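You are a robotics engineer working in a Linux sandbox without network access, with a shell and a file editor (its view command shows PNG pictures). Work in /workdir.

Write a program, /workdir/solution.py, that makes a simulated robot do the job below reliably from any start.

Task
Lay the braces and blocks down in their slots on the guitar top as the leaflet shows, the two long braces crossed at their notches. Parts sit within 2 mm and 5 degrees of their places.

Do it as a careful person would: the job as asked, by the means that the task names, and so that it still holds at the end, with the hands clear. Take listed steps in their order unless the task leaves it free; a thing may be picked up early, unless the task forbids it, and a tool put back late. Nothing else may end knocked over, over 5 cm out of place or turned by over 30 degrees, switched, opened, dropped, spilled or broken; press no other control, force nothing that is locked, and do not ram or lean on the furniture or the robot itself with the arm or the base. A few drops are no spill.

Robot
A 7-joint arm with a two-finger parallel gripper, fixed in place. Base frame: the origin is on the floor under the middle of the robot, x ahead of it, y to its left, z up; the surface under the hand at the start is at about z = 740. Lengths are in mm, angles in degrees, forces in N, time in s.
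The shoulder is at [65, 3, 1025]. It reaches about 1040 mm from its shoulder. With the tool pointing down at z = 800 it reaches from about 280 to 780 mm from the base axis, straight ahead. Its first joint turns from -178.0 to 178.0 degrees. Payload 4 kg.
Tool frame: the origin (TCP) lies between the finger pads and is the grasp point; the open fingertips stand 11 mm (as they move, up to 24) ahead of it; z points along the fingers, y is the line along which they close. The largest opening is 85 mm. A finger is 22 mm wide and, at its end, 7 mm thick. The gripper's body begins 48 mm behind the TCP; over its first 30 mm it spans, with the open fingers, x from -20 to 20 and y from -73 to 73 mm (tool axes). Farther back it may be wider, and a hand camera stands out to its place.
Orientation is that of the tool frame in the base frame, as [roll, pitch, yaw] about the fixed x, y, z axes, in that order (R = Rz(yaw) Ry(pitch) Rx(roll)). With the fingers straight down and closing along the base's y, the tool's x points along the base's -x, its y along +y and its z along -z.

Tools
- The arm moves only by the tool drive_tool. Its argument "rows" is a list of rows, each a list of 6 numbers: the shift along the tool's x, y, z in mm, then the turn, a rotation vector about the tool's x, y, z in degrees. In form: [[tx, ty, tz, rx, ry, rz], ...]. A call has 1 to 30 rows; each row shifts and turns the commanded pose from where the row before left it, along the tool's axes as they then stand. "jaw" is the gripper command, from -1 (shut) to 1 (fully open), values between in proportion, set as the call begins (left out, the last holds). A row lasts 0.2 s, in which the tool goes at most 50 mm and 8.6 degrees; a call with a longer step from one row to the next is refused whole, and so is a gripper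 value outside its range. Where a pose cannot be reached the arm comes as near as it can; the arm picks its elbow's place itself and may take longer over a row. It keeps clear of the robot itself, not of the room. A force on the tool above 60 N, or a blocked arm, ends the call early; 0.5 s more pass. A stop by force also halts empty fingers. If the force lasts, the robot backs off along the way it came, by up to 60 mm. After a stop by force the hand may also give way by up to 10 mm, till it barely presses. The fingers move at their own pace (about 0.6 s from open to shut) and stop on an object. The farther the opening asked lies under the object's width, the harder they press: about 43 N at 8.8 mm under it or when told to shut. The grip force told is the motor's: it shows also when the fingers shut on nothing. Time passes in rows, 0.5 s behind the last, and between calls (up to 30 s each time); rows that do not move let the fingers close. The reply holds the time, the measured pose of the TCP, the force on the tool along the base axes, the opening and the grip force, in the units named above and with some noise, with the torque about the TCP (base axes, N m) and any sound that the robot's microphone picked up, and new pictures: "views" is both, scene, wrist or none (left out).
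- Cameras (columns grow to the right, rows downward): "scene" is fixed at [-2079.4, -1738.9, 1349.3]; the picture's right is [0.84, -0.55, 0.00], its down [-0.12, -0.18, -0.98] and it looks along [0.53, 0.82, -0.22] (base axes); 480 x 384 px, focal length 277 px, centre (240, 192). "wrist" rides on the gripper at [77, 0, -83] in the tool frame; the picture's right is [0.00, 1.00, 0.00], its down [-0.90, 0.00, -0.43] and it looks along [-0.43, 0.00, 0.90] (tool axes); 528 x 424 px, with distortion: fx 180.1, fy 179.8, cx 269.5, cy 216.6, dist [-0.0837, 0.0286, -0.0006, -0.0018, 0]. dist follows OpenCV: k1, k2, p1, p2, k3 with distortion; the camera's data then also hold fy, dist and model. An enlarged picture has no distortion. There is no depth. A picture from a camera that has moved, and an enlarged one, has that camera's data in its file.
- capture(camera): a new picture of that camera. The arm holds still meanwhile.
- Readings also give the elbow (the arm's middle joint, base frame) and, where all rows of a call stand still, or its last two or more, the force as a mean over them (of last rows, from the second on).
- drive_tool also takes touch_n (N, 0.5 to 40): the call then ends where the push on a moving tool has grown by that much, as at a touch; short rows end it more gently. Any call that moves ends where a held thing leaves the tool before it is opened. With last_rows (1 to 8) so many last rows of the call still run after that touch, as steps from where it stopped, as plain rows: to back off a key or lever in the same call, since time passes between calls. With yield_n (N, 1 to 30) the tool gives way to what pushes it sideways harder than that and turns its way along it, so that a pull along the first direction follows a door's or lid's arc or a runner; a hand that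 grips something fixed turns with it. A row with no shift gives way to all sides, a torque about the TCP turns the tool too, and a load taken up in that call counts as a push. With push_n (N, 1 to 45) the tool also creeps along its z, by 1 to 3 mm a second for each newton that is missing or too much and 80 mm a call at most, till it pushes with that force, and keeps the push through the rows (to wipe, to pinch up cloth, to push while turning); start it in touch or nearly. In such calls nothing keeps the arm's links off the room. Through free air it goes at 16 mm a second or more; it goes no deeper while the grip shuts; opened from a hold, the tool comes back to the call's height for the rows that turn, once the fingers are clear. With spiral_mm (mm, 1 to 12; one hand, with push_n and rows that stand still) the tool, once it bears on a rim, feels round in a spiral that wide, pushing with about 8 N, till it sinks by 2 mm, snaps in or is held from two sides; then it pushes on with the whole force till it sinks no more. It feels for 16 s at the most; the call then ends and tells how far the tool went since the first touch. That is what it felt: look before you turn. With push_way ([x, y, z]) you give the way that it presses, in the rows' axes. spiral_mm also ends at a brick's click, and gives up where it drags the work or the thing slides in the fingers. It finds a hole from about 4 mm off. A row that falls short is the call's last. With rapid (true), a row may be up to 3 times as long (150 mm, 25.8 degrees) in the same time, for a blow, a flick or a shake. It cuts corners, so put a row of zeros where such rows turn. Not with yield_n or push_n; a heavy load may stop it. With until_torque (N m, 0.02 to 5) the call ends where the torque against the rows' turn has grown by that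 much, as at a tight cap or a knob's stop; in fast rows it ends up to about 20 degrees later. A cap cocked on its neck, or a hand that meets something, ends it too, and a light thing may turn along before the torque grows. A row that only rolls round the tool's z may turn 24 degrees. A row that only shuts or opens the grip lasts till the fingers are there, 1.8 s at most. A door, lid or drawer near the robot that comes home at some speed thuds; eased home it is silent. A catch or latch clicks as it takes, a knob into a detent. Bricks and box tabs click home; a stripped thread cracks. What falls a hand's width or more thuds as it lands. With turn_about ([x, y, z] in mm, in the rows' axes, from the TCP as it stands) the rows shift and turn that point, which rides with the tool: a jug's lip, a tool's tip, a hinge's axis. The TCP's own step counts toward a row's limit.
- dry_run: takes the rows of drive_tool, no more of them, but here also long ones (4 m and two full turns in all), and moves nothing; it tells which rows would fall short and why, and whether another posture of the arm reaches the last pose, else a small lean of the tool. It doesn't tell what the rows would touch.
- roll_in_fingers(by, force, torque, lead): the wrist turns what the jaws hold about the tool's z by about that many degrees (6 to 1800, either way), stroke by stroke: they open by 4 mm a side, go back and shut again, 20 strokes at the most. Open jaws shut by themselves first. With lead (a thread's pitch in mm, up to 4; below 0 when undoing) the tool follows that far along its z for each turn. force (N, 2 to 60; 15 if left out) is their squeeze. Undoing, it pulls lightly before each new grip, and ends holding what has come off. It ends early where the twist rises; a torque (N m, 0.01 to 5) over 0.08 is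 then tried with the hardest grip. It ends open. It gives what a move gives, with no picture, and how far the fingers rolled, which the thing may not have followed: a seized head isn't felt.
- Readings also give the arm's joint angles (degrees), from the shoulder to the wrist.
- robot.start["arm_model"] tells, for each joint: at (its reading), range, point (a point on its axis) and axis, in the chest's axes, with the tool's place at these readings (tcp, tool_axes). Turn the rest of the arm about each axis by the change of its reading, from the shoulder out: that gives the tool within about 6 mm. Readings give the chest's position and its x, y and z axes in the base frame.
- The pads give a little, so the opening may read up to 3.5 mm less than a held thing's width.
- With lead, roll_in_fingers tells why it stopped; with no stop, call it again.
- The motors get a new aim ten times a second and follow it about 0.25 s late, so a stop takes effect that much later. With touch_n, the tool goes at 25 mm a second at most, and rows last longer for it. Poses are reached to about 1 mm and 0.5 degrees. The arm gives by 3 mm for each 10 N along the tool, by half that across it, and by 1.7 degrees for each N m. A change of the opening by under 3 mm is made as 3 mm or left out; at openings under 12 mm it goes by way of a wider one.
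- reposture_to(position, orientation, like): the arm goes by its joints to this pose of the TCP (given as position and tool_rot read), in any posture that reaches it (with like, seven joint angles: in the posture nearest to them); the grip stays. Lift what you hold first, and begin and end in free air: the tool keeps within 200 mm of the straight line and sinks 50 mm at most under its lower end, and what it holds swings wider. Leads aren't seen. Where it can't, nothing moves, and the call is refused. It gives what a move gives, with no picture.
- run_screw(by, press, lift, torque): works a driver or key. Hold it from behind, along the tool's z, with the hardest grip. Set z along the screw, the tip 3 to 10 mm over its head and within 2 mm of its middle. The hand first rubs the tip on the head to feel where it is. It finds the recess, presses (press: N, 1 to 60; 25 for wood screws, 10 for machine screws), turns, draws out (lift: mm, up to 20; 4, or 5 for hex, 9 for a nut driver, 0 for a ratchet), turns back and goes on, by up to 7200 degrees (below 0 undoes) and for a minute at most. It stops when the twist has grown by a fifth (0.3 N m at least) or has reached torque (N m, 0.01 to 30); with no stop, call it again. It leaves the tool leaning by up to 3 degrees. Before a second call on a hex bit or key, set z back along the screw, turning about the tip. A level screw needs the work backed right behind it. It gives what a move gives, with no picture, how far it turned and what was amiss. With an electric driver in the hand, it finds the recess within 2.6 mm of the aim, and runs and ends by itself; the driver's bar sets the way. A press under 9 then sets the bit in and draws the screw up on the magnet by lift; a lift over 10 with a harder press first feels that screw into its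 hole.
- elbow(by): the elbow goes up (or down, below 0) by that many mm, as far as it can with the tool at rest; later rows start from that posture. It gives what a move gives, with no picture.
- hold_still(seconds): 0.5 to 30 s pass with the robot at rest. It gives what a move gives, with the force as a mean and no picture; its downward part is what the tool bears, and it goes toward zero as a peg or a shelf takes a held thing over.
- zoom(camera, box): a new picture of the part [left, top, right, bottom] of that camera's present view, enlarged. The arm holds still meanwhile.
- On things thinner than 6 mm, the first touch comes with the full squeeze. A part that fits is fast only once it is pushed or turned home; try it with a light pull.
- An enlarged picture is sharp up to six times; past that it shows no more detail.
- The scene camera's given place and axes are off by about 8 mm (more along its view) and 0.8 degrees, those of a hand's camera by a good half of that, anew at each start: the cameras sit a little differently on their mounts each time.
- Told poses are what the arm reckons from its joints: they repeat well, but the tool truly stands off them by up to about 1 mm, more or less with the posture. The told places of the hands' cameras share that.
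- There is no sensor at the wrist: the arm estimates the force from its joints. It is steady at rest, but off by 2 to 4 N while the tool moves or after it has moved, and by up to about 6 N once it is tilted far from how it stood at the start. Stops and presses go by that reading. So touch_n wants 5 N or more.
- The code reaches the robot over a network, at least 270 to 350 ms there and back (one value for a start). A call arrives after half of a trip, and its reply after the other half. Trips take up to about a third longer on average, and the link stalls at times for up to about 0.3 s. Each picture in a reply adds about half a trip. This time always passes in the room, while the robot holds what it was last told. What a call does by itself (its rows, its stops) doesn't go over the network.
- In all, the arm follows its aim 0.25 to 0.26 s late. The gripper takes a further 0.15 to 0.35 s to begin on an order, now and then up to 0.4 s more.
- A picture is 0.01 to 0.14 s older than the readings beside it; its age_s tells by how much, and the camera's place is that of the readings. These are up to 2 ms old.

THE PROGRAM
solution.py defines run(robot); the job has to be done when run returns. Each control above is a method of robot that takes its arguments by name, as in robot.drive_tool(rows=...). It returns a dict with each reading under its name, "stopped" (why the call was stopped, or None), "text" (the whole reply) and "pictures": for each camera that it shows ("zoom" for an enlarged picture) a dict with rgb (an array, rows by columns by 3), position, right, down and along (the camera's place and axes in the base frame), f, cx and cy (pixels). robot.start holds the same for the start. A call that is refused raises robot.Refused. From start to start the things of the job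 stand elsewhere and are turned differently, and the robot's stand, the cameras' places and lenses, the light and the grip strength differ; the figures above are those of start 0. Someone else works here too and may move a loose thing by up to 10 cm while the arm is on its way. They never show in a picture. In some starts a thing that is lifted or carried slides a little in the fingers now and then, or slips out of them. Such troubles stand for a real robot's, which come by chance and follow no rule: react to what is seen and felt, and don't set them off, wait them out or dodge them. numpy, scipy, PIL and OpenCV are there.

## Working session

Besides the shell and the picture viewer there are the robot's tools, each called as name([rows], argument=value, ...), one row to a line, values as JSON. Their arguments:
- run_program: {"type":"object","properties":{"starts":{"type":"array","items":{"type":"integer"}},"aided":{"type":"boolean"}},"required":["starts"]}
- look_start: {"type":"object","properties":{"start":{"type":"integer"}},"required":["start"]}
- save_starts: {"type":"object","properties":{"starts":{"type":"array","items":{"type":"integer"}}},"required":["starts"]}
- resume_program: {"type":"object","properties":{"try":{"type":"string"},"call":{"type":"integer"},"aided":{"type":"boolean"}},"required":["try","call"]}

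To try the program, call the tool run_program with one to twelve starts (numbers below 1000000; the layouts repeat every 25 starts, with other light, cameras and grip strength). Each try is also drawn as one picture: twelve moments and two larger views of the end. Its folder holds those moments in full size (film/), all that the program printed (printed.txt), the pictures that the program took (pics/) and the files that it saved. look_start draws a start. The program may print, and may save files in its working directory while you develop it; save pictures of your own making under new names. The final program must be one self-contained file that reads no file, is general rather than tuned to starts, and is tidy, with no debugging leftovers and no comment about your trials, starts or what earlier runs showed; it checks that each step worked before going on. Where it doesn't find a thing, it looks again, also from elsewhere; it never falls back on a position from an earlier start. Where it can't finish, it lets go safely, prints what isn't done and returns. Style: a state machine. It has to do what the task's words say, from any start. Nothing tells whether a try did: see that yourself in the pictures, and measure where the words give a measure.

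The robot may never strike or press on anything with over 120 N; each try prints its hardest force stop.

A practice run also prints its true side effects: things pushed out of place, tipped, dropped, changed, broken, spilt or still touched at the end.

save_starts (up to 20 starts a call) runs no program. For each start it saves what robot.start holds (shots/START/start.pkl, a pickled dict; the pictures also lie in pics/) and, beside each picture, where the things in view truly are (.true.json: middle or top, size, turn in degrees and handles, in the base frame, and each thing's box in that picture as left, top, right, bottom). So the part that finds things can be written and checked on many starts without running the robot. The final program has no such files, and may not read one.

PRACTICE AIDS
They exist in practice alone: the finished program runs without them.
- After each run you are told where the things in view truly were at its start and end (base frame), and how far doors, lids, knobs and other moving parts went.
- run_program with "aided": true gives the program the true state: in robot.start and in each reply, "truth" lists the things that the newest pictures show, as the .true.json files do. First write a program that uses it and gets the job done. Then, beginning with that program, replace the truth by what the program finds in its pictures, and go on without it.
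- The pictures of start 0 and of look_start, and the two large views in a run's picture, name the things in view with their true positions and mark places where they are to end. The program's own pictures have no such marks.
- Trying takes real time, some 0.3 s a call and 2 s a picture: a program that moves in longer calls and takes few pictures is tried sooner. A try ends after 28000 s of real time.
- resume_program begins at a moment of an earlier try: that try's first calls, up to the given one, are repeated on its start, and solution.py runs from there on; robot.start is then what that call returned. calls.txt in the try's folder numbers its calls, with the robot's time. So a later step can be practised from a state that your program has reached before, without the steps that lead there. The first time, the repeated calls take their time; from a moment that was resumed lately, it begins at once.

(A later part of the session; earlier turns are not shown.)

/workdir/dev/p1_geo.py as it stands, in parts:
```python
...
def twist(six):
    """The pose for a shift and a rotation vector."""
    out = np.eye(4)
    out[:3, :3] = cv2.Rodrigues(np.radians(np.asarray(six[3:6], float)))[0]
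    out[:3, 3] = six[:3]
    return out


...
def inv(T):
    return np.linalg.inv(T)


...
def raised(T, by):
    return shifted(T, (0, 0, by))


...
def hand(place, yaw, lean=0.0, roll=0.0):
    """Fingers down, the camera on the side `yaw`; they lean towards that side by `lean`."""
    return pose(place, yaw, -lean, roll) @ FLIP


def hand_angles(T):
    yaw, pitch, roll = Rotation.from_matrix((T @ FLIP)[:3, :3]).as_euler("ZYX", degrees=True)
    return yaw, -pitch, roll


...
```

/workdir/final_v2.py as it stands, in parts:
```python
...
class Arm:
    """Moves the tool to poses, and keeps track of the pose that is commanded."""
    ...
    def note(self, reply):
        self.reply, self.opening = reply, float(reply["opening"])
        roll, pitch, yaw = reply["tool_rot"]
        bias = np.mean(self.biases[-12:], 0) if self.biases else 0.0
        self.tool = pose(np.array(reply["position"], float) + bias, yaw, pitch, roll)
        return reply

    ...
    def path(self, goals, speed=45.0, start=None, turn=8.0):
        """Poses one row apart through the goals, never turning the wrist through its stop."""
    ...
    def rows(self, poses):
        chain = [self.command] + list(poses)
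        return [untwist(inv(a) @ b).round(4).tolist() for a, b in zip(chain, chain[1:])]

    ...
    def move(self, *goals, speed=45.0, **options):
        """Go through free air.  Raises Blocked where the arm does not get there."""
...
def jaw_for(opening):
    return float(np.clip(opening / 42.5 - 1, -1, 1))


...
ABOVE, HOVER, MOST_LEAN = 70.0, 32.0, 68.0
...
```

```bash
cd /workdir; cat dev/p6_job.py; cat dev/probe.py; cat dev/mk.sh; cat dev/fin.py
```

```text
# ------------------------------------------------------------------ the job
# Stations over the board: x, y, the camera's side, lean and distance.
OVER_BOARD = [(-20, 0, 0, 22, 300), (0, 0, 100, 15, 260), (0, 90, 50, 0, 190),
              (0, -90, -50, 0, 190), (0, 0, -100, 15, 260)]
# Stations over the bench: x, y and lean.
OVER_BENCH = [(-70, -200, 3), (-70, -440, 3), (90, -440, 25), (90, -200, 25),
              (90, 200, 25), (90, 410, 25), (-70, 410, 3), (-70, 200, 3)]
# Ways to slide a part that does not drop into its slot: along, across, and its ends round.
SLIDES = [[], [(3, 0, 0), (-3, 0, 0)], [(3, 1.3, 0), (-3, 1.3, 0), (-3, -1.3, 0), (3, -1.3, 0)],
          [(0, 0, 3.5), (0, 0, -3.5), (0, 0, 0), (0, 3, 0), (0, -3, 0)],
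          [(4.5, 2.2, 1.2), (-4.5, 2.2, -1.2), (-4.5, 0, 1.2), (4.5, 0, -1.2), (4.5, -2.2, 1.2), (-4.5, -2.2, -1.2)]]
# Where to try the upper brace on the lower one's notch: along and across.
NOTCH_TRIES = [(0, 0), (1, 0), (-1, 0), (0, 1), (0, -1),
               (1.4, 1), (-1.4, -1), (1.4, -1), (-1.4, 1), (2.2, 0), (-2.2, 0)]
PRELOAD = 2.2


class GiveUp(Exception):
    """The job cannot be finished."""


def squared(held, shape, opening):
    """The pose in the tool frame once the pads have squared the part up, and its axis between them."""
    axis = int(np.argmax(np.abs(held[1, :3]) - np.abs(shape.size - opening - 0.3) / 6))
    normal, middle = held[:3, axis] * np.copysign(1, held[1, axis]), apply(held, (0, 0, shape.height / 2))
    pivot = middle - np.outer(held[:3, 0], held[:3, 0]) @ middle * (axis != 0)
    turn = np.cross(normal, (0, 1, 0))
    turn *= np.degrees(np.arccos(np.clip(normal[1], -1, 1))) / (np.linalg.norm(turn) + 1e-12)
    return pose(pivot * (1, 0, 1)) @ twist(np.r_[0, 0, 0, turn]) @ pose(-pivot) @ held, axis


class Job:
    """A state machine: each state is a method that returns the next state."""

    def __init__(self, robot):
        self.robot, self.arm = robot, Arm(robot)
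        self.scene = self.planner = None
        self.slot = self.part = self.grasp = self.held = self.seat = self.stroke = None
        self.sightings, self.searches, self.tries = 0, 0, collections.Counter()
        self.bench_views, self.snags = [], []
        self.review_due, self.nudged, self.crossed, self.unchecked = False, False, False, []

    def run(self):
        state = self.find_template
        while state is not None:
            try:
                log('state', state.__name__)
                state = state()
            except (Blocked, self.robot.Refused):
                log('TROUBLE', __import__('sys').exc_info()[1])
                state = self.recover
            except Exception as reason:  # GiveUp, or anything unforeseen: the hand is made safe all the same
                log('GIVEUP', __import__('traceback').format_exc())
                self.give_up(reason)
                state = None

    def count(self, what, limit):
        self.tries[what] += 1
        if self.tries[what] > limit:
            raise GiveUp(what)
        return self.tries[what]

    # -------------------------------------------------------------- helpers
    def travel(self, goal, opening=None):
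        points = None if self.held is None else apply(self.held, self.part.shape.points[::3])
        goals = self.planner.route(goal, None if self.held is None else self.part, points, opening)
        if goals is None:
            raise Blocked("no free way")
        self.arm.move(*goals, **({} if opening is None else {"jaw": jaw_for(opening)}))
        log('   at', np.round(self.arm.reply["joint angles"]).astype(int).tolist())

    def retreat(self, side=None):
        """Draw the hand up and in, clear of everything, and unwind the arm towards the template."""
        arm = self.arm
        arm.command, bearing = arm.tool, arm.bearing(arm.tool, 0)
        lifts = [raised(arm.tool, by) for by in (8, 30, 60) if arm.tool[2, 3] < arm.shoulder[2]] or [arm.tool]
        way = arm.shoulder + apply(pose(yaw=bearing), (370, 0, 60)) - lifts[-1][:3, 3]
        steps = int(np.linalg.norm(way) / 35) + 1
        arm.drive(lifts + [shifted(lifts[-1], way * (i + 1) / steps) for i in range(steps)])
        if side is None:
            side = bearing if self.scene is None else arm.bearing(self.scene.board, 0)
        rest = hand(arm.shoulder + apply(pose(yaw=side), (400, 0, 45)), side, 15)
        try:
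            arm.unwind(rest)
        except self.robot.Refused:
            arm.move(rest)

    def within_reach(self, T):
        """T, shifted to or from the shoulder as far as the arm needs."""
        outward = np.r_[(T[:3, 3] - self.arm.shoulder)[:2], 0]
        outward /= np.linalg.norm(outward)
        options = (shifted(T, outward * by) for by in sorted(range(-300, 301, 10), key=abs))
        return next((option for option in options if self.arm.reaches(option, 4)), T)

    def look_at(self, *solids, margin=12.0):
        """An enlarged picture of these solids."""
        points = np.vstack(solids)
        return self.arm.look(np.vstack([points + step for step in corners((-margin, -margin, 0), (margin, margin, 1))]))

    def visit_sides(self, part, back=0.0):
        """Go to each side of the part in turn, for a slanting look from that far `back`."""
        frame, board = stance(part)[0], self.scene.board
        frame = pose(frame[:3, 3], heading(board) + wrap(heading(frame) - heading(board), 180))
        first = 1 if apply(inv(frame), board[:3, 3])[1] < 0 else -1
        for side in (first, -first):
            stations = (self.within_reach(aimed(apply(frame, (-back, aside * side, 0)), yaw, 15, 190 + back / 2))
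                        for aside in (85, 50, 15, -40, -120) for yaw in (heading(frame), heading(board)))
            station = next((T for T in stations if self.planner.route(T, opening=85) is not None), None)
            if station is not None:
                self.travel(station, 85)
            yield side

    def next_slot(self):
        return next((slot for slot in range(len(SLOTS)) if slot not in self.scene.laid), None)

    def look_from(self, eyes, yaw, *solids, margin):
        """A list of one picture, set right by the slots' rims, from the first of these places that is free; or none."""
        turned = hand((0, 0, 0), yaw, 8)
        for eye in eyes:
            station = self.within_reach(shifted(turned, eye - apply(turned, CAMERA_PLACE)))
            if self.planner.route(station, opening=12) is not None:
                self.travel(station, 12)
                view = self.look_at(*solids, margin=margin)
                view.displace(inv(self.drift(view)))
                return [view]
        return []

    def look_round(self, dark, place, guesses, least=0.7):
        """Look at a place from four sides, for a missing part that may lie there in any pose."""
        scene, views, slot = self.scene, [], self.next_slot()
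        size = 25 + max(SHAPES[kind].length for kind in scene.missing() if SHAPES[kind].dark == dark) / 2
        for ahead, left in ((1, 1), (-1, 1), (-1, -1), (1, -1)):
            eyes = [place + scene.board[:3, :3] @ (x * ahead, y * left, 160 + size / 4)
                    for x in (80, 50, 20) for y in (90, 45, 0)]
            views += self.look_from(eyes, heading(scene.board), [place], margin=max(size, 60))
        kind, seat = SLOTS[slot][0], self.seat_of(slot)
        if np.linalg.norm(seat[:3, 3] - place) < size:
            tipped = [seat @ pose((0, 0, 3), roll=roll) for roll in (50, -50)]
            guesses = guesses + [(LOWER if kind == UPPER else kind, T) for T in [seat] + tipped]
        log('   round', place.round(), dump=dict(views=views, scene=scene, dark=dark, place=place, guesses=guesses))
        if views:
            scene.find_stray(views, dark, place, guesses, least)

    def seat_of(self, slot):
        return slot_pose(self.scene.board, slot)

    def drift(self, view):
        """How the board is displaced in this view, which is what the arm is off by here."""
        board, marks = register(view, self.scene.board, self.scene.covered(view),
                                (1.5, 1.5, FIXED, FIXED, FIXED, 0.15), (2.5, 1.5, 1))
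        log('   reg', untwist(inv(self.scene.board) @ board).round(2), len(marks[0]), round(marks[3], 2))
        return board @ inv(self.scene.board) if len(marks[0]) > 15 else np.eye(4)

    def sight(self, tool, opening):
        """Look at the loose part from over this pose.  Gives its displacement, None if it is gone."""
        scene, part = self.scene, self.part
        self.travel(raised(tool, ABOVE), opening)
        view = self.look_at(part.solid(), margin=20)
        if scene.on_board(part.solid()):
            bare, mask = scene.evidence_by_hue(view, part.shape.dark, part)[3], view.paint_part(part.kind, part.pose)
            T, truth = part.pose, float((mask & bare).sum() < 0.35 * mask.sum())
        else:
            evidence = scene.evidence(view, part)
            T, _, truth = scene.judge([evidence], part.kind, part.pose)
            T = held_back(*evidence[:2], part.kind, T, part.pose)
        log('   look', untwist(inv(part.pose) @ T).round(2)[[0, 1, 5]], round(truth, 2), dump=dict(views=[view], scene=scene, kind=part.kind, pose=part.pose))
        if truth < 0.6 or np.linalg.norm(T[:3, 3] - part.pose[:3, 3]) > 6:
            scene.loose.remove(part)
            return None
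        change, part.pose = T @ inv(part.pose), T
        return change

    def measure_held(self, view, reaches):
        """Find the part's place in the fingers.  Its end counts only as far off as it was looked for."""
        part, scene, expected = self.part, self.scene, self.arm.tool @ self.held
        hidden = scene.covered(view, part, margin=1) | scene.wooden(view) | scene.off_bench(view, [])
        T, _ = fit_part([(view, hidden)], part.kind, expected, (3, 0.7, FIXED, FIXED, FIXED, 0.5), reaches)
        part.pose = held_back(view, hidden, part.kind, T, expected, 1.6 * reaches[0])
        log('   inhand', untwist(inv(self.arm.tool @ self.held) @ part.pose).round(2)[[0, 1, 5]], round(_, 2), self.arm.opening, dump=dict(views=[view], held=self.held, kind=part.kind, scene=scene))
        self.held = inv(self.arm.tool) @ part.pose

    def hop(self, T, clear):
        """Lift the held part to `clear` over the pose T, and take it across to there."""
        arm, goal = self.arm, raised(T, clear) @ inv(self.held)
        self.steer(arm.path([raised(arm.tool, max(0.0, goal[2, 3] - arm.tool[2, 3])), goal], 20))

    def steer(self, poses):
        if self.arm.drive(poses) or self.has_dropped():
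            raise Blocked(self.arm.reply["stopped"])

    def touch_down(self, T, clear, doubt=np.inf):
        """Take the held part to `clear` over the pose T and feel it down.  Gives its height over T."""
        self.hop(T, clear)
        self.arm.trust(0.7)
        return self.press(T @ inv(self.held), doubt)

    def sink(self, T, ledge):
        """Aim the held part a little under a ledge that high over T, and slide it about till it gets past."""
        arm, low, length = self.arm, raised(T, ledge - PRELOAD), self.part.shape.length
        goal, rate = low @ inv(self.held), np.degrees(2 / max(length, 100))
        for legs in SLIDES:
            if self.part.kind == UPPER:
                legs = [(np.clip(across, -1.3, 1.3), along, turn) for along, across, turn in legs]
            goals = [low @ pose((along, across, 0), rate * turn) @ inv(self.held) for along, across, turn in legs]
            self.steer(arm.path(goals + [goal], 1.0 if legs else 2.0, turn=rate) + [goal])
            log('   sink', round(ledge, 1), len(legs), untwist(inv(T @ inv(self.held)) @ arm.tool).round(2), arm.reply["force"])
            if arm.tool[2, 3] < goal[2, 3] + PRELOAD - 1:
                return True
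        return False

    def press(self, goal, doubt=np.inf):
        """Feel down to a touch, and again more firmly if it is higher than `doubt`.  Gives the height over the goal."""
        arm = self.arm
        for force in (9, 22):
            touched = arm.feel(raised(goal, min(-22, self.scene.level + 10 - goal[2, 3])), force, 2)
            log('   touch', untwist(inv(goal) @ arm.tool).round(2), arm.reply["force"])
            if not touched or self.has_dropped():
                raise Blocked("nothing was felt")
            if arm.tool[2, 3] - goal[2, 3] < doubt:
                break
        return arm.tool[2, 3] - goal[2, 3]

    def pressing_pose(self, yaw):
        """The shut hand's pose on the middle of the part, once that is home."""
        top = self.scene.level + SLOT_FLOOR + self.part.shape.height
        return hand((*self.seat[:2, 3], top + tip_length(0)), yaw)

    def has_dropped(self):
        return self.held is not None and self.arm.opening < max(self.grasp.width - 3.5, 1.0)

    def let_go(self, opening, lift=ABOVE):
        arm = self.arm
        arm.set_jaws(min(opening, 85), 3)
        self.held = None
        arm.move(raised(arm.tool, 8), raised(arm.tool, lift))

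    def seen_in_slot(self, slot, views):
        """Whether the views show the laid part in its slot, both ends down; its pose is brought up to date."""
        scene, part = self.scene, self.scene.laid[slot]
        seat = max(seatings(part.kind, self.seat_of(slot)), key=lambda T: T[:3, 0] @ part.pose[:3, 0])
        sights = [(view, scene.covered(view, part, margin=1) | scene.wooden(view, slot)) for view in views]
        T, share = fit_part(sights, part.kind, seat, (2, 2, 2, 4, 300 / part.shape.length, 2), (3.5, 2.5, 1.5, 1),
                            SLOT_DEPTH + 0.2)
        wrong = allowed = 0
        for view, hidden in sights:
            mask = cv2.erode(view.paint_part(part.kind, T).astype(np.uint8), np.ones((3, 3), np.uint8)) > 0
            telling = mask & ~hidden & (part.shape.dark | ~scene.wooden(view))
            wrong += (telling & ((view.blueness > 0.02) | (part.shape.dark & (view.hue < scene.hue)))).sum()
            allowed += 0.4 * telling.sum() + 0.03 * mask.sum()
        along, across, up, _, pitch, turn = untwist(inv(seat) @ T)
        higher_end = up + abs(np.radians(pitch)) * part.shape.length / 2
        log('   check', np.round([along, across, turn], 2), round(share, 2), 'wrong', wrong, int(allowed), 'slot', slot, 'end', round(higher_end, 1), len(views))
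        good = (share > 0.65 and wrong <= allowed and higher_end < 2.1 + part.shape.length / 150
                and (np.abs([along, across, turn]) < (2.5, 1.7, 4)).all())
        part.pose = seat @ pose((along, across, 0), turn) if good else seat
        return good

    def board_views(self, stations):
        """Pictures of the template, each set right by the slots' rims."""
        views = []
        for station in stations:
            self.travel(self.within_reach(station), 85)
            views.append(self.arm.look(box=[100, 70, 430, 335]))
            views[-1].displace(inv(self.drift(views[-1])))
        log('   seen', dump=dict(views=views, scene=self.scene, slot=self.slot))
< truncated lines 268-523 >
....seat @ pose((0.6 * along, 0.6 * across, 0))
                return self.lower
            clear = arm.tool[2, 3] - goal[2, 3] + SLOT_DEPTH + 5.5
        return self.lift_off

    def lower(self):
        """Work the part into its slot: past the rim, then with both ends, as far as the fingers let it."""
        fingertips = apply(inv(self.held), hand_points(round(self.grasp.width)))[:, 2].min()
        lowest = max(0.0, SLOT_DEPTH - fingertips)
        if lowest > 1.2:
            self.touch_down(self.seat, SLOT_DEPTH + 1.5)
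            return self.release
        for _ in range(3 if self.part.kind == UPPER else 1):
            self.hop(self.seat, SLOT_DEPTH + 1.5)
            self.arm.trust(0.7)
            if self.sink(self.seat, SLOT_DEPTH) and (self.sink(self.seat, lowest + SLOT_DEPTH / 2) or lowest > 0.6):
                return self.release
        return self.lift_off

    def lift_off(self):
        """Lift the part straight off the template, to measure it again or to take it anew."""
        self.arm.move(raised(self.arm.tool, HOVER))
        return self.set_down if self.part.kind == UPPER else self.carry

    def release(self):
        self.part.pose = self.arm.tool @ self.held
        self.let_go(self.grasp.width + RELEASE, 15 + self.part.shape.height / 2)
        return self.press_home

    def press_home(self):
        """Press on the part with the shut fingers, whose height tells whether it is home."""
        arm, part = self.arm, self.part
        goal = self.pressing_pose(hand_angles(arm.tool)[0])
        arm.move(raised(goal, 10))
        arm.set_jaws(0, 3)
        height = self.press(goal, 0.9)
        if part.kind == PLATE and height > 0.9 and not self.nudged:
            return self.nudge
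        self.nudged, across = False, 1.0 if part.shape.width > part.shape.height else 0.6
        for sweep in () if part.kind == PLATE else (4.0, 7.0):
            if 0.9 < height < SLOT_DEPTH + 1.5:
                legs = [(0, 0), (1, 0), (-1, 0), (0, 0), (0, across), (0, -across), (0, 0)]
                arm.drive(arm.path([goal @ pose((sweep * x, sweep * y, 5 - height)) for x, y in legs]
                                   + [raised(goal, height + 3)], 3))
                height = self.press(goal)
        arm.move(raised(arm.tool, 8), raised(goal, ABOVE), jaw=jaw_for(part.shape.width + RELEASE))
        if not -1.8 < height <= 0.9:
            part.doubt = "stance"
            return self.choose
        self.scene.loose.remove(part)
        self.scene.laid[self.slot], self.tries["found in", self.slot] = part, 0
        self.unchecked.append(self.slot)
        self.review_due |= self.next_slot() is None
        return self.check

    def nudge(self):
        """Push towards the slot from each side, just over the mat: that gets the thin plate off the rim."""
        arm, shape = self.arm, self.part.shape
        self.count("the plate does not drop into its slot", 8)
        middle = raised(self.pressing_pose(hand_angles(arm.tool)[0]), SLOT_DEPTH - shape.height)
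        for turn in (90, 270, 0, 180):
            edge = shape.width / 2 + FINGER_THICK if turn % 180 else shape.length / 2 + FINGER_HALF
            start, end = (shifted(middle, (self.seat @ pose(yaw=turn))[:3, 0] * (edge + by)) for by in (13, -1.3))
            arm.move(raised(arm.tool, max(0.0, middle[2, 3] + 18 - arm.tool[2, 3])), raised(start, 18), jaw=-1)
            height = self.press(start) + 1.0
            arm.drive(arm.path([raised(start, height), raised(end, height)], 3) + [raised(end, height)])
            log('   nudge', untwist(inv(end) @ arm.tool).round(2), arm.reply["force"])
        arm.move(raised(arm.tool, 12))
        self.nudged = True
        return self.press_home

    def check(self):
        """See from both sides that a part has stayed in its slot.  After three doubts, the touch alone counts."""
        scene, slot = self.scene, self.unchecked.pop()
        part, yaw, views = scene.laid[slot], hand_angles(self.arm.tool)[0], []
        for side in (1, -1):
            eyes = [apply(part.pose, (0, side * aside, 165 + part.shape.length / 4)) for aside in (85, 60, 30)]
            views += self.look_from(eyes, yaw, part.solid(), margin=25)
        log('   seen', dump=dict(views=views, scene=self.scene, slot=slot))
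        if not self.seen_in_slot(slot, views) and self.tries["doubts", slot] < 3:
            self.tries["doubts", slot] += 1
            scene.unlay(slot)
        return self.choose

    def review(self):
        """Look over the whole template with the hand clear of it."""
        views = self.board_views(board_stations(self.scene.board)[::-1])
        self.unchecked = [slot for slot in self.scene.laid if not self.seen_in_slot(slot, views)]
        self.review_due = False
        return self.choose

    def finish(self):
        self.travel(self.within_reach(board_stations(self.scene.board)[0]), 85)
        print("All braces and blocks lie in their slots.")

    # -------------------------------------------------------------- states: getting a part within reach
    def clear_template(self):
        """Press home a stray part that has come to lie in the slot; take any other off the template.

        A part that seems half in the slot and offers no grip is pressed too: the touch tells how it lies."""
        part, kind, seat = self.part, SLOTS[self.slot][0], self.seat_of(self.slot)
        self.review_due, self.grasp = True, self.planner.grasp(part, MOVE)[1]
        log('   clear', part.kind, untwist(inv(self.scene.board) @ part.pose).round(), self.grasp and np.round(self.grasp[1:-1]))
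        misses = np.abs([untwist(inv(T) @ part.pose) for T in seatings(part.kind, seat) + [seat @ pose(yaw=180)]])
        near, half_in = ((misses < times * np.array((3.5, 3.5, 4, 20, 8, 6))).all(1).any() for times in (1, 3.5))
        half_in &= kind == PLATE or self.grasp is None
        if (part.shape.size == SHAPES[kind].size).all() and (near or half_in):
            self.tries["found in", self.slot] += 1
            if self.tries["found in", self.slot] <= (4 if self.grasp is None else 1):
                self.seat, part.kind, part.pose, part.doubt = seat, kind, seat, None
                yaw = heading(self.scene.board) + wrap(heading(seat) - heading(self.scene.board), 180)
                self.travel(raised(self.pressing_pose(yaw), HOVER), part.shape.width + RELEASE)
                return self.nudge if kind == PLATE and not near else self.press_home
        return self.make_room if self.grasp is None else self.approach

    def set_down(self):
        """Put the part down in the open, to take it anew."""
        arm, part = self.arm, self.part
        unsure = self.grasp.purpose == TURN or self.scene.on_board(part.solid()) or not part.level
        place = self.planner.free_place(part, self.held, self.grasp, [place for place, _ in self.snags])
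        if place is None:
            raise GiveUp(f"there is no room to set the {part.kind} down")
        self.travel(raised(place, 25))
        height = self.press(place, 5.5)
        if height > 5.5 and all(abs(height - other) > 1.5 for _, other in self.snags[-1:]):
            self.count("the bench is not clear", 8)
            self.snags.append((place[:3, 3], height))
            return self.set_down
        part.pose = arm.tool @ self.held
        part.pose = laid_flat(part, self.scene.level)
        if unsure or height > 5.5 or part.pose[2, 2] < 0.5:
            part.doubt = "stance"
        arm.move(raised(arm.tool, 1.2))
        self.let_go(arm.opening + RELEASE + 2)
        if self.grasp.purpose == TURN:
            self.retreat()
        return self.choose

    def stand_up(self):
        """Turn a fallen part over in the hand or by a push, or first make or find room for that."""
        part = self.part
        if self.scene.lies_flat(part):
            self.grasp = self.planner.grasp(part, TURN)[1]
            if self.grasp is not None:
                return self.approach
            self.stroke = self.planner.tipping(part)
            if self.stroke is not None:
                return self.push
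            places = self.planner.rolling_places(part) if needs_rolling(part) else []
            if places and places[0][1]:
                zone, (self.part, *_) = places[0]
                self.planner.kept_free.append(zone)
        self.grasp = self.planner.grasp(self.part, MOVE)[1]
        return self.make_room if self.grasp is None else self.approach

    def make_room(self):
        """Drag a part that cannot be gripped into the open, or else get a neighbour out of the way."""
        part = self.part
        frame, axes = stance(part)
        self.planner.kept_free.append(frame @ np.diag([*part.shape.size[axes[:2]] / 2 + 60, 1000, 1]))

        def gap(other):
            return np.linalg.norm(apply(other.pose, other.shape.points[::4])[:, None]
                                  - apply(part.pose, part.shape.points[::4]), axis=2).min()

        for self.part in sorted((other for other in self.scene.loose if gap(other) < 40), key=gap):
            self.grasp = None if self.part is part else self.planner.grasp(self.part, MOVE)[1]
            if self.grasp is not None:
                return self.approach
            self.stroke = self.planner.drag(self.part)
            if self.stroke is not None and self.tries["drags", self.slot, self.part.kind] < 4:
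                self.tries["drags", self.slot, self.part.kind] += 1
                return self.push
        self.part, self.grasp = part, self.planner.grasp(part, MOVE, daring=True)[1]
        if self.grasp is not None:
            return self.approach
        self.count(f"the {part.kind} cannot be reached", 4)
        part.doubt = "stance"
        return self.choose

    def push(self):
        """Make the planned stroke with the shut fingers, its height taken from a touch at its start."""
        arm = self.arm
        self.count(f"the {SLOTS[self.slot][0]} would not go into slot {self.slot + 1}", 24)
        change = self.sight(self.stroke.start, 60)
        if change is None:
            return self.choose
        start, end = change @ self.stroke.start, change @ self.stroke.end
        arm.move(raised(start, 45), jaw=-1)
        arm.set_jaws(0, 3)
        arm.move(raised(start, 25))
        height = self.press(start, 2.5)
        if height < 2.5:
            end = raised(end, height)
            arm.move(raised(start, end[2, 3] - start[2, 3]))
            if not arm.feel(end, 30, 3):
                log('   pushed', untwist(inv(end) @ arm.tool).round(2), arm.reply["force"])
                arm.drive([shifted(end, step) for step in self.stroke.arc], touch_n=30)
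            log('   arc', arm.reply["force"], arm.reply["stopped"])
            self.part.pose = change @ self.stroke.result
        self.planner.failed.clear()
        arm.move(raised(arm.tool, 8), raised(arm.tool, ABOVE))
        return self.examine

    # -------------------------------------------------------------- states: trouble
    def recover(self):
        """Get clear after a move that went wrong, and see whether the part is still held."""
        log('   opening', self.arm.opening, self.arm.tool[:3, 3].round())
        if self.has_dropped():
            print(f"The {self.part.kind} has slipped out of the fingers.")
            self.scene.loose.remove(self.part)
            self.held = None
        else:
            self.count("the arm was blocked again and again", 12)
        if self.scene is None:
            return self.find_template
        self.retreat()
        return self.choose if self.held is None else self.set_down

    def give_up(self, reason):
        """Put down what is held, draw the hand clear and tell what is left to do."""
        for step in (self.set_down, self.lower_and_open):
            with contextlib.suppress(Blocked, GiveUp, self.robot.Refused):
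                if self.held is not None:
                    step()
        with contextlib.suppress(Blocked, self.robot.Refused):
            self.retreat()
        laid = {} if self.scene is None else self.scene.laid
        print(f"Not finished: {reason}. Not laid:",
              ", ".join(kind for slot, (kind, *_) in enumerate(SLOTS) if slot not in laid))

    def lower_and_open(self):
        arm = self.arm
        arm.move(raised(arm.tool, 10))
        arm.feel(raised(arm.tool, self.scene.level - arm.tool[2, 3]), 9, 3)
        self.let_go(arm.opening + 20)


def board_stations(board):
    return [aimed(apply(board, (x, y, MAT_TOP)), heading(board) + yaw, lean, distance)
            for x, y, yaw, lean, distance in OVER_BOARD]


def run(robot):
    Job(robot).run()
import numpy as np
OPEN=%s
def run(robot):
    p=np.array(robot.start['position'])
    rows=[[0,0,-8,0,0,0]]+[[0,0,-26,0,0,0]]*2
    robot.drive_tool(rows=rows,**({'jaw':13/85*2-1} if OPEN else {}))
    r=robot.drive_tool(rows=[[0,0,-30,0,0,0]]*2,jaw=1,views='wrist')
    print('opening at start',robot.start['opening'],[(t['centre'],t['yaw'],t.get('tilt')) for t in r['truth'] if t['name']=='short brace' and np.linalg.norm((t['centre']-p)[:2])<25])
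cd /workdir/dev; cat p1_geo.py p2_vis.py p2b_fit.py p3_arm.py p4_scene.py $(ls p5_plan.py p6_job.py 2>/dev/null) > lib.py
cat lib.py devlog.py > ../solution.py
import re,ast,sys
parts='p1_geo p2_vis p2b_fit p3_arm p4_scene p5_plan p6_job'.split()
t='\n\n\n'.join(open(f'/workdir/dev/{p}.py').read().strip('\n') for p in parts)+'\n'
t=''.join(l for l in t.splitlines(True) if not re.match(r'\s*log\(',l))
# `known` is only needed by the development log
t=t.replace('        known = len(scene.loose)\n        scene.find_parts(views, fallen=True, close=True)','        scene.find_parts(views, fallen=True, close=True)')
assert 'log(' not in t
open(sys.argv[1] if len(sys.argv)>1 else '/workdir/solution.py','w').write(t)
tree=ast.parse(t)
names=[n.id for n in ast.walk(tree) if isinstance(n,ast.Name) and isinstance(n.ctx,ast.Load)]+[n.attr for n in ast.walk(tree) if isinstance(n,ast.Attribute) and isinstance(n.ctx,ast.Load)]
for n in ast.walk(tree):
    if isinstance(n,(ast.FunctionDef,ast.ClassDef)) and n.name not in names and not n.name.startswith('__'): print('unused def',n.name)
    if isinstance(n,ast.Attribute) and isinstance(n.ctx,ast.Store) and n.attr not in names: print('unused attr',n.attr)
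    if isinstance(n,ast.FunctionDef):
        ld={m.id for m in ast.walk(n) if isinstance(m,ast.Name) and isinstance(m.ctx,ast.Load)}
        for m in ast.walk(n):
            if isinstance(m,ast.Name) and isinstance(m.ctx,ast.Store) and m.id not in ld and m.id!='_': print('unused local',n.name,m.id)
        for a in n.args.args:
            if a.arg not in ld and a.arg!='self': print('unused arg',n.name,a.arg)
for n in tree.body:
    if isinstance(n,ast.Assign):
        for m in ast.walk(n):
            if isinstance(m,ast.Name) and isinstance(m.ctx,ast.Store) and m.id not in names: print('unused global',m.id)
L=t.splitlines(); print(len(L),'lines; over 120:',sum(len(l)>120 for l in L))
```

```bash
cd /workdir; sed -n 296,316p runs/066_start120/calls.txt | cut -c1-420; echo; sed -n 522,536p runs/066_start115/calls.txt | cut -c1-420; cat runs/068_start120/printed.txt
```

```text
296 549.6 s drive_tool
297 550.6 s drive_tool
298 553.3 s drive_tool
299 554.5 s drive_tool
300 556.3 s drive_tool
301 557.6 s drive_tool
302 559.4 s drive_tool
303 560.6 s drive_tool
304 561.7 s drive_tool
305 563.5 s drive_tool
306 566.3 s drive_tool
307 568.2 s drive_tool
308 570.2 s drive_tool
309 570.5 s zoom
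310 573.2 s drive_tool
311 573.7 s zoom
312 576.6 s drive_tool
313 576.9 s zoom
314 579.4 s drive_tool
315 579.7 s zoom
316 582.3 s drive_tool

522 1060.7 s drive_tool
523 1062.6 s drive_tool
524 1063.9 s drive_tool
525 1065.7 s drive_tool
526 1067.0 s drive_tool
527 1068.2 s drive_tool
528 1069.9 s drive_tool
529 1072.7 s drive_tool
530 1074.6 s drive_tool
531 1076.8 s drive_tool
532 1077.2 s zoom
533 1080.1 s drive_tool
534 1080.4 s zoom
535 1083.4 s drive_tool
536 1083.8 s zoom
opening at start 0.0 [([656.0, 73.0, 760.0], 42.0, 0)]
```

```bash
cd /workdir; cat dev/p3_arm.py; cat dev/devlog.py
```

```text
# ------------------------------------------------------------------ the arm
class Blocked(Exception):
    """A move that cannot be made, or that was stopped on its way."""


class Arm:
    """Moves the tool to poses, and keeps track of the pose that is commanded."""

    def __init__(self, robot):
        self.robot = robot
        self.shoulder = np.array(robot.start["chest position"], float)
        self.shoulder[:2] += robot.start["arm_model"]["point"][0][:2]
        self.mount_error = np.zeros(6)
        self.biases = []
        self.note(robot.start)
        self.command, self.camera_ahead = self.tool, 0.0
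        offset = inv(self.tool) @ self.view(robot.start["pictures"]["wrist"]).tool
        self.camera_ahead = offset[2, 3] / MOUNT[2, 2]

    def note(self, reply):
        self.reply, self.opening = reply, float(reply["opening"])
        roll, pitch, yaw = reply["tool_rot"]
        bias = np.mean(self.biases[-12:], 0) if self.biases else 0.0
        self.tool = pose(np.array(reply["position"], float) + bias, yaw, pitch, roll)
        return reply

    # -------------------------------------------------------------- reach
    def bearing(self, T, back=HAND_LENGTH):
        """The side, seen from the shoulder, on which the wrist lies, or a point that far behind T."""
        wrist = apply(T, (0, 0, -back)) - self.shoulder
        return float(np.degrees(np.arctan2(wrist[1], wrist[0])))

    def joints(self, T):
        """Stretch from shoulder to wrist, and the last two joints, with the elbow up."""
        wrist = T[:3, 3] - HAND_LENGTH * T[:3, 2] - self.shoulder
        stretch, out = np.linalg.norm(wrist), np.hypot(wrist[0], wrist[1])
        dip = np.arccos(np.clip((stretch ** 2 + FOREARM ** 2 - UPPER_ARM ** 2) / (2 * stretch * FOREARM), -1, 1))
        slope = np.arctan2(wrist[2], out) - dip
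        forearm = np.r_[wrist[:2] / out * np.cos(slope), np.sin(slope)] @ T[:3, :3]
        return stretch, np.degrees(np.arccos(forearm[2])), np.degrees(np.arctan2(forearm[1], forearm[0]))

    def reaches(self, T, slack=0.0):
        stretch, bend, spin = self.joints(T)
        return 255 + slack < stretch < 729 - slack and 8 < bend < 114 - slack / 3 and abs(spin) < 166 - slack

    # -------------------------------------------------------------- moves
    def path(self, goals, speed=45.0, start=None, turn=8.0):
        """Poses one row apart through the goals, never turning the wrist through its stop."""
        def numbers(T):
            yaw, lean, roll = hand_angles(T)
            return np.r_[T[:3, 3], self.bearing(T) + wrap(yaw - self.bearing(T)), lean, roll]

        poses, here = [], numbers(self.command if start is None else start)
        for goal in goals:
            change = numbers(goal) - here
            if np.abs(change).max() < 0.2 and goal is not goals[-1]:
                continue
            need = max(np.linalg.norm(change[:3]) / speed, np.abs(change[3:]).sum() / turn, 1e-6)
            ramp = np.arange(1, int(np.ceil(need)) + (3 if need > 1 else 1))
            steps = np.minimum(np.minimum(ramp, ramp[::-1]), 2.0)
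            for part in np.cumsum(steps) / steps.sum():
                at = here + change * part
                poses.append(hand(at[:3], *at[3:]))
            here = here + change
        return poses

    def rows(self, poses):
        chain = [self.command] + list(poses)
        return [untwist(inv(a) @ b).round(4).tolist() for a, b in zip(chain, chain[1:])]

    def drive(self, poses, **options):
        """Run the poses as rows.  Tells whether the robot ended the call early."""
        for first in range(0, len(poses), 30):
            chunk = poses[first:first + 30]
            reply = self.note(self.robot.drive_tool(rows=self.rows(chunk), **options))
            self.command = self.tool if reply["stopped"] else chunk[-1]
            if reply["stopped"]:
                return True
        return False

    def move(self, *goals, speed=45.0, **options):
        """Go through free air.  Raises Blocked where the arm does not get there."""
        poses = self.path(goals, speed)
        for first in range(0, len(poses), 30):
            chunk = poses[first:first + 30]
            stopped = self.drive(chunk, **options)
            miss = untwist(inv(chunk[-1]) @ self.tool)
            self.command = self.tool
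            if stopped or np.linalg.norm(miss[:3]) > 15 or np.linalg.norm(miss[3:]) > 3:
                raise Blocked(self.reply["stopped"] or "the arm fell short of a pose")

    def trust(self, share):
        """Take that share of the difference between command and reading for a lasting one."""
        self.command = self.command @ twist(share * untwist(inv(self.command) @ self.tool))

    def descend(self, goal, heights):
        """Come down on the goal by stages, averaging out the arm's errors.  Tells of a touch."""
        for stage, height in enumerate(heights):
            if self.feel(raised(goal, height), 7, 5):
                return True
            self.trust(max(1 / (stage + 1), 0.4))
        return False

    def set_jaws(self, opening, rows=2):
        self.drive([self.command] * rows, jaw=jaw_for(opening))

    def feel(self, goal, force=6.0, step=2.0):
        """Creep to the goal, and tell whether a touch ended that."""
        return self.drive(self.path([goal], step), touch_n=force)

    def unwind(self, T):
        """Go by the joints to T, into the posture with the elbow up and the wrist mid-range."""
        roll, pitch, yaw = Rotation.from_matrix(T[:3, :3]).as_euler("xyz", degrees=True)
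        like = [self.bearing(T), 15, 0, 85, 0, 75, float(self.joints(T)[2])]
        self.note(self.robot.reposture_to(position=T[:3, 3].tolist(), orientation=[roll, pitch, yaw], like=like))
        self.command = self.tool

    # -------------------------------------------------------------- pictures
    def view(self, picture):
        """The picture as a view.  The camera's told place may lie ahead of the mount's, along its axis."""
        place = np.array(picture["position"]) - self.camera_ahead * np.array(picture["along"])
        return View(dict(picture, position=place), self.opening, self.mount_error)

    def look(self, points=None, box=None):
        """An enlarged picture that takes in these points, or this box of the camera's view."""
        if points is not None:
            lens = self.view(dict(self.robot.start["pictures"]["wrist"], rgb=np.zeros((2, 2, 3))))
            pixels = lens.project(points, self.tool @ MOUNT @ twist(self.mount_error))
            box = np.r_[pixels.min(0), pixels.max(0)]
        size = np.array(PICTURE_SIZE, float)
        low, high = np.clip(box[:2], 0, size), np.clip(box[2:], 0, size)
        half = size * np.clip(((high - low) / size).max(), 1 / 6, 1) / 2
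        middle = np.clip((low + high) / 2, half, size - half)
        reply = self.robot.zoom(camera="wrist", box=[int(round(v)) for v in np.r_[middle - half, middle + half]])
        view = self.view(reply["pictures"]["zoom"])
        self.biases.append(view.tool[:3, 3] - np.array(self.reply["position"], float))
        self.tool = view.tool
        return view


def jaw_for(opening):
    return float(np.clip(opening / 42.5 - 1, -1, 1))




# ---- dev
import pickle as _pk, time as _tm
_N=[0]; _JOB=[]; CAP=[2600]; PREP=[]
def _pic(v):
    M=v.tool@MOUNT
    return dict(rgb=v.rgb.astype(np.uint8),f=v.focal[0],cx=v.centre[0]+.5,cy=v.centre[1]+.5,position=M[:3,3],right=M[:3,0],down=M[:3,1],along=M[:3,2],opening=v.opening,err=untwist(inv(M)@v.camera))
def _scene(S):
    return dict(board=S.board,bounds=S.bounds,leaflet=S.leaflet,rest=S.rest,hue=S.hue,loose=[(p.kind,p.pose,p.doubt) for p in S.loose],laid={k:(p.kind,p.pose) for k,p in S.laid.items()})
def _tr(J,d):
    if 'held' not in d or not d['truth']: return ''
    m=J.part.middle; t=min(d['truth'],key=lambda t:np.linalg.norm(m-t['centre']))
    return f" truth {((t['centre']-m)@J.arm.tool[:3,:3]).round(1)} {wrap(t['yaw']-heading(J.part.pose),180):.0f} tilt {t.get('tilt')}"
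def log(*a,dump=None):
    J=_JOB[0]; tag=''
    if a[0]=='state' and J.arm.reply['time_s']>CAP[0]: raise GiveUp('time cap')
    if dump:
        _N[0]+=1; d=dict(dump); d['views']=[_pic(v) for v in d['views']]; d['scene']=_scene(d['scene']); d['truth']=J.arm.last_truth
        tag=f' #{_N[0]}'+_tr(J,d); _pk.dump(d,open(f'd{_N[0]:03d}.pkl','wb'))
    with np.printoptions(suppress=True,linewidth=200), open('log.txt','a') as f: print(f"{J.arm.reply['time_s']:6.1f}",*a,tag,file=f)
def run(robot):
    if 'wrist' not in robot.start.get('pictures',{}): robot.start['pictures']=robot.capture(camera='wrist')['pictures']
    J=Job(robot); _JOB.append(J); J.arm.last_truth=None; z=robot.zoom
    class R:
        def __getattr__(s,k): return getattr(robot,k)
        def zoom(s,**k):
            r=z(**k); J.arm.last_truth=r.get('truth'); return r
    J.arm.robot=R()
    for f in PREP: f(J)
    J.run()
```

```bash
cd /workdir; awk '$1>545 && $1<590' runs/066_start120/log.txt | cut -c1-200; echo; awk '$1>1055 && $1<1092' runs/066_start115/log.txt | cut -c1-200; cat > solution.py <<'EOF'
import numpy as np
def run(robot):
    p=np.array(robot.start['position'])
    print('start',p,robot.start['opening'],robot.start['force'],robot.start['tool_rot'])
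    r=robot.capture(camera='wrist')
    print([(t['centre'],t['yaw'],t.get('tilt')) for t in r['truth'] if t['name']=='short brace' and np.linalg.norm((t['centre']-p)[:2])<40])
    r=robot.drive_tool(rows=[[0,0,-30,0,0,0]]*2,jaw=1,views='wrist')
    print([(t['centre'],t['yaw'],t.get('tilt')) for t in r['truth'] if t['name']=='short brace' and np.linalg.norm((t['centre']-p)[:2])<40])
EOF
```

```text
 547.9    at [3, 53, -13, 68, 12, 60, 26] 
 547.9    inhand [ 0.16 -0.02 -0.04] 1.0 6.7  #40 truth [-0.2 -0.6 -0.1] 0 tilt 1
 547.9    reg [ 0.18 -0.05  0.    0.    0.   -0.02] 17 1.0 
 547.9 state rest_on_rim 
 553.3    touch [0.33 0.46 0.61 0.1  0.   0.  ] [-0.5, 0.3, 1.4] 
 553.3 state lower 
 556.3    sink 3.7 0 [ 0.08 -0.36 -0.9   0.1   0.    0.  ] [-1.1, 0.5, 0.4] 
 557.6    sink 1.9 0 [ 0.3  -0.16 -0.5   0.1   0.    0.  ] [-1.5, 0.4, 2.9] 
 557.6 state release 
 560.6 state press_home 
 566.3    touch [ 0.7  -0.08  0.14 -0.2  -0.1  -0.  ] [-2.2, -0.4, 1.5] 
 568.2 state check 
 570.2    at [-15, 49, -17, 74, 9, 54, 41] 
 570.2    reg [-0.34 -0.09  0.    0.    0.    0.01] 106 0.99 
 573.2    at [-3, 37, -16, 100, 8, 38, 26] 
 573.2    reg [-0.15 -0.14 -0.   -0.    0.   -0.01] 86 0.96 
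 573.2    seen  #41
 573.2    check [-0.53  2.33 -0.07] 0.6 wrong 25 794 slot 8 end 1.7 2 
 573.2 state choose 
 573.2 state examine 
 576.6    at [16, 49, 1, 70, 1, 53, -16] 
 576.6    reg [ 1.26  0.19 -0.    0.   -0.   -0.28] 68 0.56 
 579.4    at [23, 33, 2, 105, 3, 34, -23] 
 579.4    reg [-0.97  1.09 -0.    0.    0.    0.03] 166 0.67 
 582.3    at [-4, 30, -2, 111, 2, 31, 1] 
 582.3    reg [ 0.06 -0.48 -0.   -0.    0.   -0.04] 202 0.9 
 585.3    at [-3, 47, -1, 76, 1, 50, 1] 
 585.3    reg [ 0.84 -0.11 -0.   -0.   -0.   -0.13] 48 0.74 
 585.3    round [657.  72. 760.]  #42
 585.3    strays [('short', 1187, 0.79), ('short', 1184, 0.79), ('short', 1209, 0.8), ('short', 960, 0.66), ('short', 785, 0.61), ('short', 778, 0.6), ('short', 447, 0.34), ('short', 452, 0.34)] 
 585.3 state choose 
 585.3 state clear_template 
 585.3    clear short brace [ 105.  -60.   18.   22.  -60. -127.] [58. 46.  0.  0.] 
 585.3 state approach 

1059.4    touch [ 0.64 -0.35  0.51  0.3  -0.1   0.08] [0.2, -0.5, 1.2] 
1059.4 state lower 
1062.6    sink 3.7 0 [-0.4   0.2  -1.3  -0.4   0.1   0.08] [-0.3, -0.2, 0.8] 
1063.9    sink 1.9 0 [-0.2   0.19 -0.4  -0.4   0.1   0.08] [-0.2, -1.0, 2.8] 
1063.9 state release 
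1067.0 state press_home 
1072.7    touch [ 0.25  0.6  -0.01 -0.   -0.1  -0.1 ] [0.2, -0.4, 2.2] 
1074.6 state check 
1076.8    at [32, 34, -20, 107, 10, 35, 31] 
1076.8    reg [-0.11 -0.12 -0.   -0.   -0.   -0.05] 71 0.95 
1080.1    at [21, 47, -21, 80, 11, 50, 46] 
1080.1    reg [-0.39 -0.12 -0.   -0.   -0.   -0.03] 95 0.99 
1080.1    seen  #68
1080.1    check [-0.8   2.39  0.05] 0.62 wrong 132 1143 slot 8 end 1.5 2 
1080.1 state choose 
1080.1 state examine 
1083.4    at [55, 44, -2, 82, 4, 46, -14] 
1083.4    reg [-0.12  0.5  -0.   -0.   -0.    0.07] 66 0.4 
1086.5    at [59, 28, -2, 114, 6, 30, -20] 
1086.5    reg [-0.63  0.51 -0.    0.    0.   -0.02] 162 0.76 
1089.6    at [28, 28, -8, 116, 4, 29, 7] 
1089.6    reg [-0.2   0.   -0.   -0.    0.    0.03] 165 0.82 
```

resume_program(try="066_start120", call=307, aided=true)

```text
start 120: the program ran to its end; ended at 571 s after 2 calls; force stops 0; side effects: none; picture: runs/069_start120/film.png
truly, at the start (base frame, mm): long lower brace middle [580.0, 390.0, 748.0], turned -4.0 degrees; long upper brace middle [523.0, -115.0, 748.0], turned -2.0 degrees; thick brace middle [641.0, 431.0, 749.0], turned -1.0 degrees; tone bar middle [829.0, -156.0, 747.0], turned -54.0 degrees; tone bar middle [515.0, -328.0, 747.0], turned -169.0 degrees; short brace middle [443.0, -177.0, 745.0], turned 18.0 degrees; short brace middle [584.0, -178.0, 745.0], turned 23.0 degrees; short brace middle [657.0, -230.0, 745.0], turned 21.0 degrees; short brace middle [682.0, 475.0, 745.0], turned -26.0 degrees; neck block middle [627.0, -380.0, 760.0], turned 29.0 degrees; tail block middle [590.0, -258.0, 760.0], turned -40.0 degrees; square cleat middle [499.0, -251.0, 743.0], turned -120.0 degrees
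truly, at the end (base frame, mm): long lower brace middle [580.0, 390.0, 748.0], turned -4.0 degrees; long upper brace middle [523.0, -115.0, 748.0], turned -2.0 degrees; tone bar middle [829.0, -156.0, 747.0], turned -54.0 degrees; tone bar middle [515.0, -328.0, 747.0], turned -169.0 degrees; short brace middle [625.0, 111.0, 760.0], turned 42.0 degrees; short brace middle [482.0, 112.0, 760.0], turned -42.0 degrees; short brace middle [501.0, 235.0, 760.0], turned 90.0 degrees; short brace middle [605.0, 234.0, 760.0], turned 90.0 degrees; short brace middle [656.0, 74.0, 761.0], turned 42.0 degrees; flat strip middle [553.0, 294.0, 759.0], turned 0.0 degrees; neck block middle [627.0, -380.0, 760.0], turned 29.0 degrees; tail block middle [590.0, -258.0, 760.0], turned -40.0 degrees; bridge plate middle [553.0, 70.0, 757.0], turned 0.0 degrees; square cleat middle [490.0, -31.0, 758.0], turned -135.0 degrees; bracing leaflet middle [892.0, 245.0, 873.0], turned -99.0 degrees
start [655.3  72.3 860.9] 12.7 [-1.0, -1.1, 1.7] [-179.9, 0.1, 41.7]
[([656.0, 74.0, 761.0], 42.0, 48)]
[([656.0, 74.0, 761.0], 42.0, 48)]
```

```bash
cd /workdir; grep -n "^ABOVE\|^RELEASE\|ABOVE,.*=\|RELEASE.*=" dev/p*.py | head; cat > dev/probe2.py <<'EOF'
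import numpy as np
MODE='%s'
def run(robot):
    p=np.array(robot.start['position'])
    def tell(tag):
        r=robot.drive_tool(rows=[[0,0,-10,0,0,0]],views='wrist')
        print(tag,[(t['centre'],t['yaw'],t.get('tilt')) for t in r['truth'] if t['name']=='short brace' and np.linalg.norm((t['centre']-p)[:2])<40])
    up=[[0,0,-8,0,0,0]]; on=[[0,0,-12,0,0,0],[0,0,-24,0,0,0],[0,0,-24,0,0,0],[0,0,-12,0,0,0]]
    jaw=12.7/42.5-1
    if MODE=='same': robot.drive_tool(rows=up+on,jaw=jaw)
    if MODE=='early': robot.drive_tool(rows=[[0]*6]+up+on,jaw=jaw)
    if MODE=='split':
        robot.drive_tool(rows=up); robot.drive_tool(rows=on,jaw=jaw)
    tell(MODE)
EOF
python3 -c "
t=open('dev/probe2.py').read()
open('solution.py','w').write(t%'early')"
```

```text
dev/p1_geo.py:73:RELEASE = 6.0
dev/p5_plan.py:4:ABOVE, HOVER, MOST_LEAN = 70.0, 32.0, 68.0
```

resume_program(try="066_start120", call=306, aided=true)

```text
start 120: the program ran to its end; ended at 570 s after 2 calls; force stops 0; side effects: none; picture: runs/070_start120/film.png
truly, at the start (base frame, mm): long lower brace middle [580.0, 390.0, 748.0], turned -4.0 degrees; long upper brace middle [523.0, -115.0, 748.0], turned -2.0 degrees; thick brace middle [641.0, 431.0, 749.0], turned -1.0 degrees; tone bar middle [829.0, -156.0, 747.0], turned -54.0 degrees; tone bar middle [515.0, -328.0, 747.0], turned -169.0 degrees; short brace middle [443.0, -177.0, 745.0], turned 18.0 degrees; short brace middle [584.0, -178.0, 745.0], turned 23.0 degrees; short brace middle [657.0, -230.0, 745.0], turned 21.0 degrees; short brace middle [682.0, 475.0, 745.0], turned -26.0 degrees; neck block middle [627.0, -380.0, 760.0], turned 29.0 degrees; tail block middle [590.0, -258.0, 760.0], turned -40.0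 degrees; square cleat middle [499.0, -251.0, 743.0], turned -120.0 degrees
truly, at the end (base frame, mm): long upper brace middle [523.0, -115.0, 748.0], turned -2.0 degrees; tone bar middle [829.0, -156.0, 747.0], turned -54.0 degrees; tone bar middle [515.0, -328.0, 747.0], turned -169.0 degrees; short brace middle [625.0, 111.0, 760.0], turned 42.0 degrees; short brace middle [450.0, 73.0, 760.0], turned -42.0 degrees; short brace middle [482.0, 112.0, 760.0], turned -42.0 degrees; short brace middle [501.0, 235.0, 760.0], turned 90.0 degrees; short brace middle [605.0, 234.0, 760.0], turned 90.0 degrees; short brace middle [657.0, 73.0, 760.0], turned 42.0 degrees; flat strip middle [553.0, 294.0, 759.0], turned 0.0 degrees; neck block middle [627.0, -380.0, 760.0], turned 29.0 degrees; tail block middle [590.0, -258.0, 760.0], turned -40.0 degrees; bridge plate middle [553.0, 70.0, 757.0], turned 0.0 degrees; bracing leaflet middle [892.0, 245.0, 873.0], turned -99.0 degrees
early [([657.0, 73.0, 760.0], 42.0, 0)]
```

```bash
cd /workdir; ls runs/066_start120 | grep -v '^d[0-9]' ; python3 - <<'EOF'
lib=open('/workdir/final_v2.py').read()
open('/workdir/dev/probe3.py','w').write(lib+'''

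MODE='@@'
def run(robot):
    arm=Arm.__new__(Arm); arm.robot=robot; arm.biases=[]; arm.shoulder=np.array([65.,3,1025]); arm.note(robot.start); arm.command=arm.tool
    p=arm.tool[:3,3].copy()
    print(robot.start['position'],robot.start['tool_rot'],robot.start['force'],robot.start['stopped'])
    goal=arm.tool@inv(twist(np.array([0.7,-0.08,0.14,-0.2,-0.1,0])))
    goal=hand(goal[:3,3],hand_angles(goal)[0])
    jaw=jaw_for(12.7)
    print(np.round(arm.rows(arm.path([raised(arm.tool, 8), raised(goal, ABOVE)])),2))
    if MODE=='same': arm.move(raised(arm.tool, 8), raised(goal, ABOVE), jaw=jaw)
    if MODE=='shut': arm.move(raised(arm.tool, 8), raised(goal, ABOVE))
    r=robot.drive_tool(rows=[[0,0,-10,0,0,0]],views='wrist')
    print(MODE,[(t['centre'],t['yaw'],t.get('tilt')) for t in r['truth'] if t['name']=='short brace' and np.linalg.norm((t['centre']-p)[:2])<40])
''')
open('/workdir/solution.py','w').write(open('/workdir/dev/probe3.py').read().replace('@@','same'))
EOF
grep -n "short" dev/p1_geo.py | head
```

```text
calls.txt
film
film.png
log.txt
pics
printed.txt
solution.py
47:    "short brace": (46, 7, 11, 13.8, 4.7, "light"),
60:    ("short brace", -52.0, 103.3, 90), ("short brace", 52.0, 103.3, 90),
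61:    ("short brace", -71.0, -20.6, -42), ("short brace", 71.0, -20.6, 42),
62:    ("short brace", -103.1, -58.6, -42), ("short brace", 103.1, -58.6, 42),
```

resume_program(try="066_start120", call=306, aided=true)

```text
start 120: the program ran to its end; ended at 570 s after 2 calls; force stops 0; side effects: none; picture: runs/071_start120/film.png
truly, at the start (base frame, mm): long lower brace middle [580.0, 390.0, 748.0], turned -4.0 degrees; long upper brace middle [523.0, -115.0, 748.0], turned -2.0 degrees; thick brace middle [641.0, 431.0, 749.0], turned -1.0 degrees; tone bar middle [829.0, -156.0, 747.0], turned -54.0 degrees; tone bar middle [515.0, -328.0, 747.0], turned -169.0 degrees; short brace middle [443.0, -177.0, 745.0], turned 18.0 degrees; short brace middle [584.0, -178.0, 745.0], turned 23.0 degrees; short brace middle [657.0, -230.0, 745.0], turned 21.0 degrees; short brace middle [682.0, 475.0, 745.0], turned -26.0 degrees; neck block middle [627.0, -380.0, 760.0], turned 29.0 degrees; tail block middle [590.0, -258.0, 760.0], turned -40.0 degrees; square cleat middle [499.0, -251.0, 743.0], turned -120.0 degrees
truly, at the end (base frame, mm): long upper brace middle [523.0, -115.0, 748.0], turned -2.0 degrees; tone bar middle [829.0, -156.0, 747.0], turned -54.0 degrees; tone bar middle [515.0, -328.0, 747.0], turned -169.0 degrees; short brace middle [625.0, 111.0, 760.0], turned 42.0 degrees; short brace middle [450.0, 73.0, 760.0], turned -42.0 degrees; short brace middle [482.0, 112.0, 760.0], turned -42.0 degrees; short brace middle [501.0, 235.0, 760.0], turned 90.0 degrees; short brace middle [605.0, 234.0, 760.0], turned 90.0 degrees; short brace middle [656.0, 74.0, 761.0], turned 42.0 degrees; flat strip middle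 [553.0, 294.0, 759.0], turned 0.0 degrees; neck block middle [627.0, -380.0, 760.0], turned 29.0 degrees; tail block middle [590.0, -258.0, 760.0], turned -40.0 degrees; bridge plate middle [553.0, 70.0, 757.0], turned 0.0 degrees; bracing leaflet middle [892.0, 245.0, 873.0], turned -99.0 degrees
[656.6, 73.0, 789.9] [179.8, 0.1, 41.8] [-2.2, -0.4, 1.5] stopped in row 10: the force on the tool changed by as much as was asked; the commanded pose now lies on the row's line, as far along as the tool got
[[-1.000e-02  3.000e-02 -8.000e+00 -0.000e+00 -0.000e+00 -0.000e+00]
 [-1.300e-01  5.000e-02 -1.036e+01  3.000e-02  2.000e-02  0.000e+00]
 [-2.600e-01  9.000e-02 -2.071e+01  7.000e-02  3.000e-02  0.000e+00]
 [-2.500e-01  6.000e-02 -2.071e+01  7.000e-02  3.000e-02 -0.000e+00]
 [-1.200e-01  2.000e-02 -1.036e+01  3.000e-02  2.000e-02 -0.000e+00]]
same [([656.0, 74.0, 761.0], 42.0, 48)]
```

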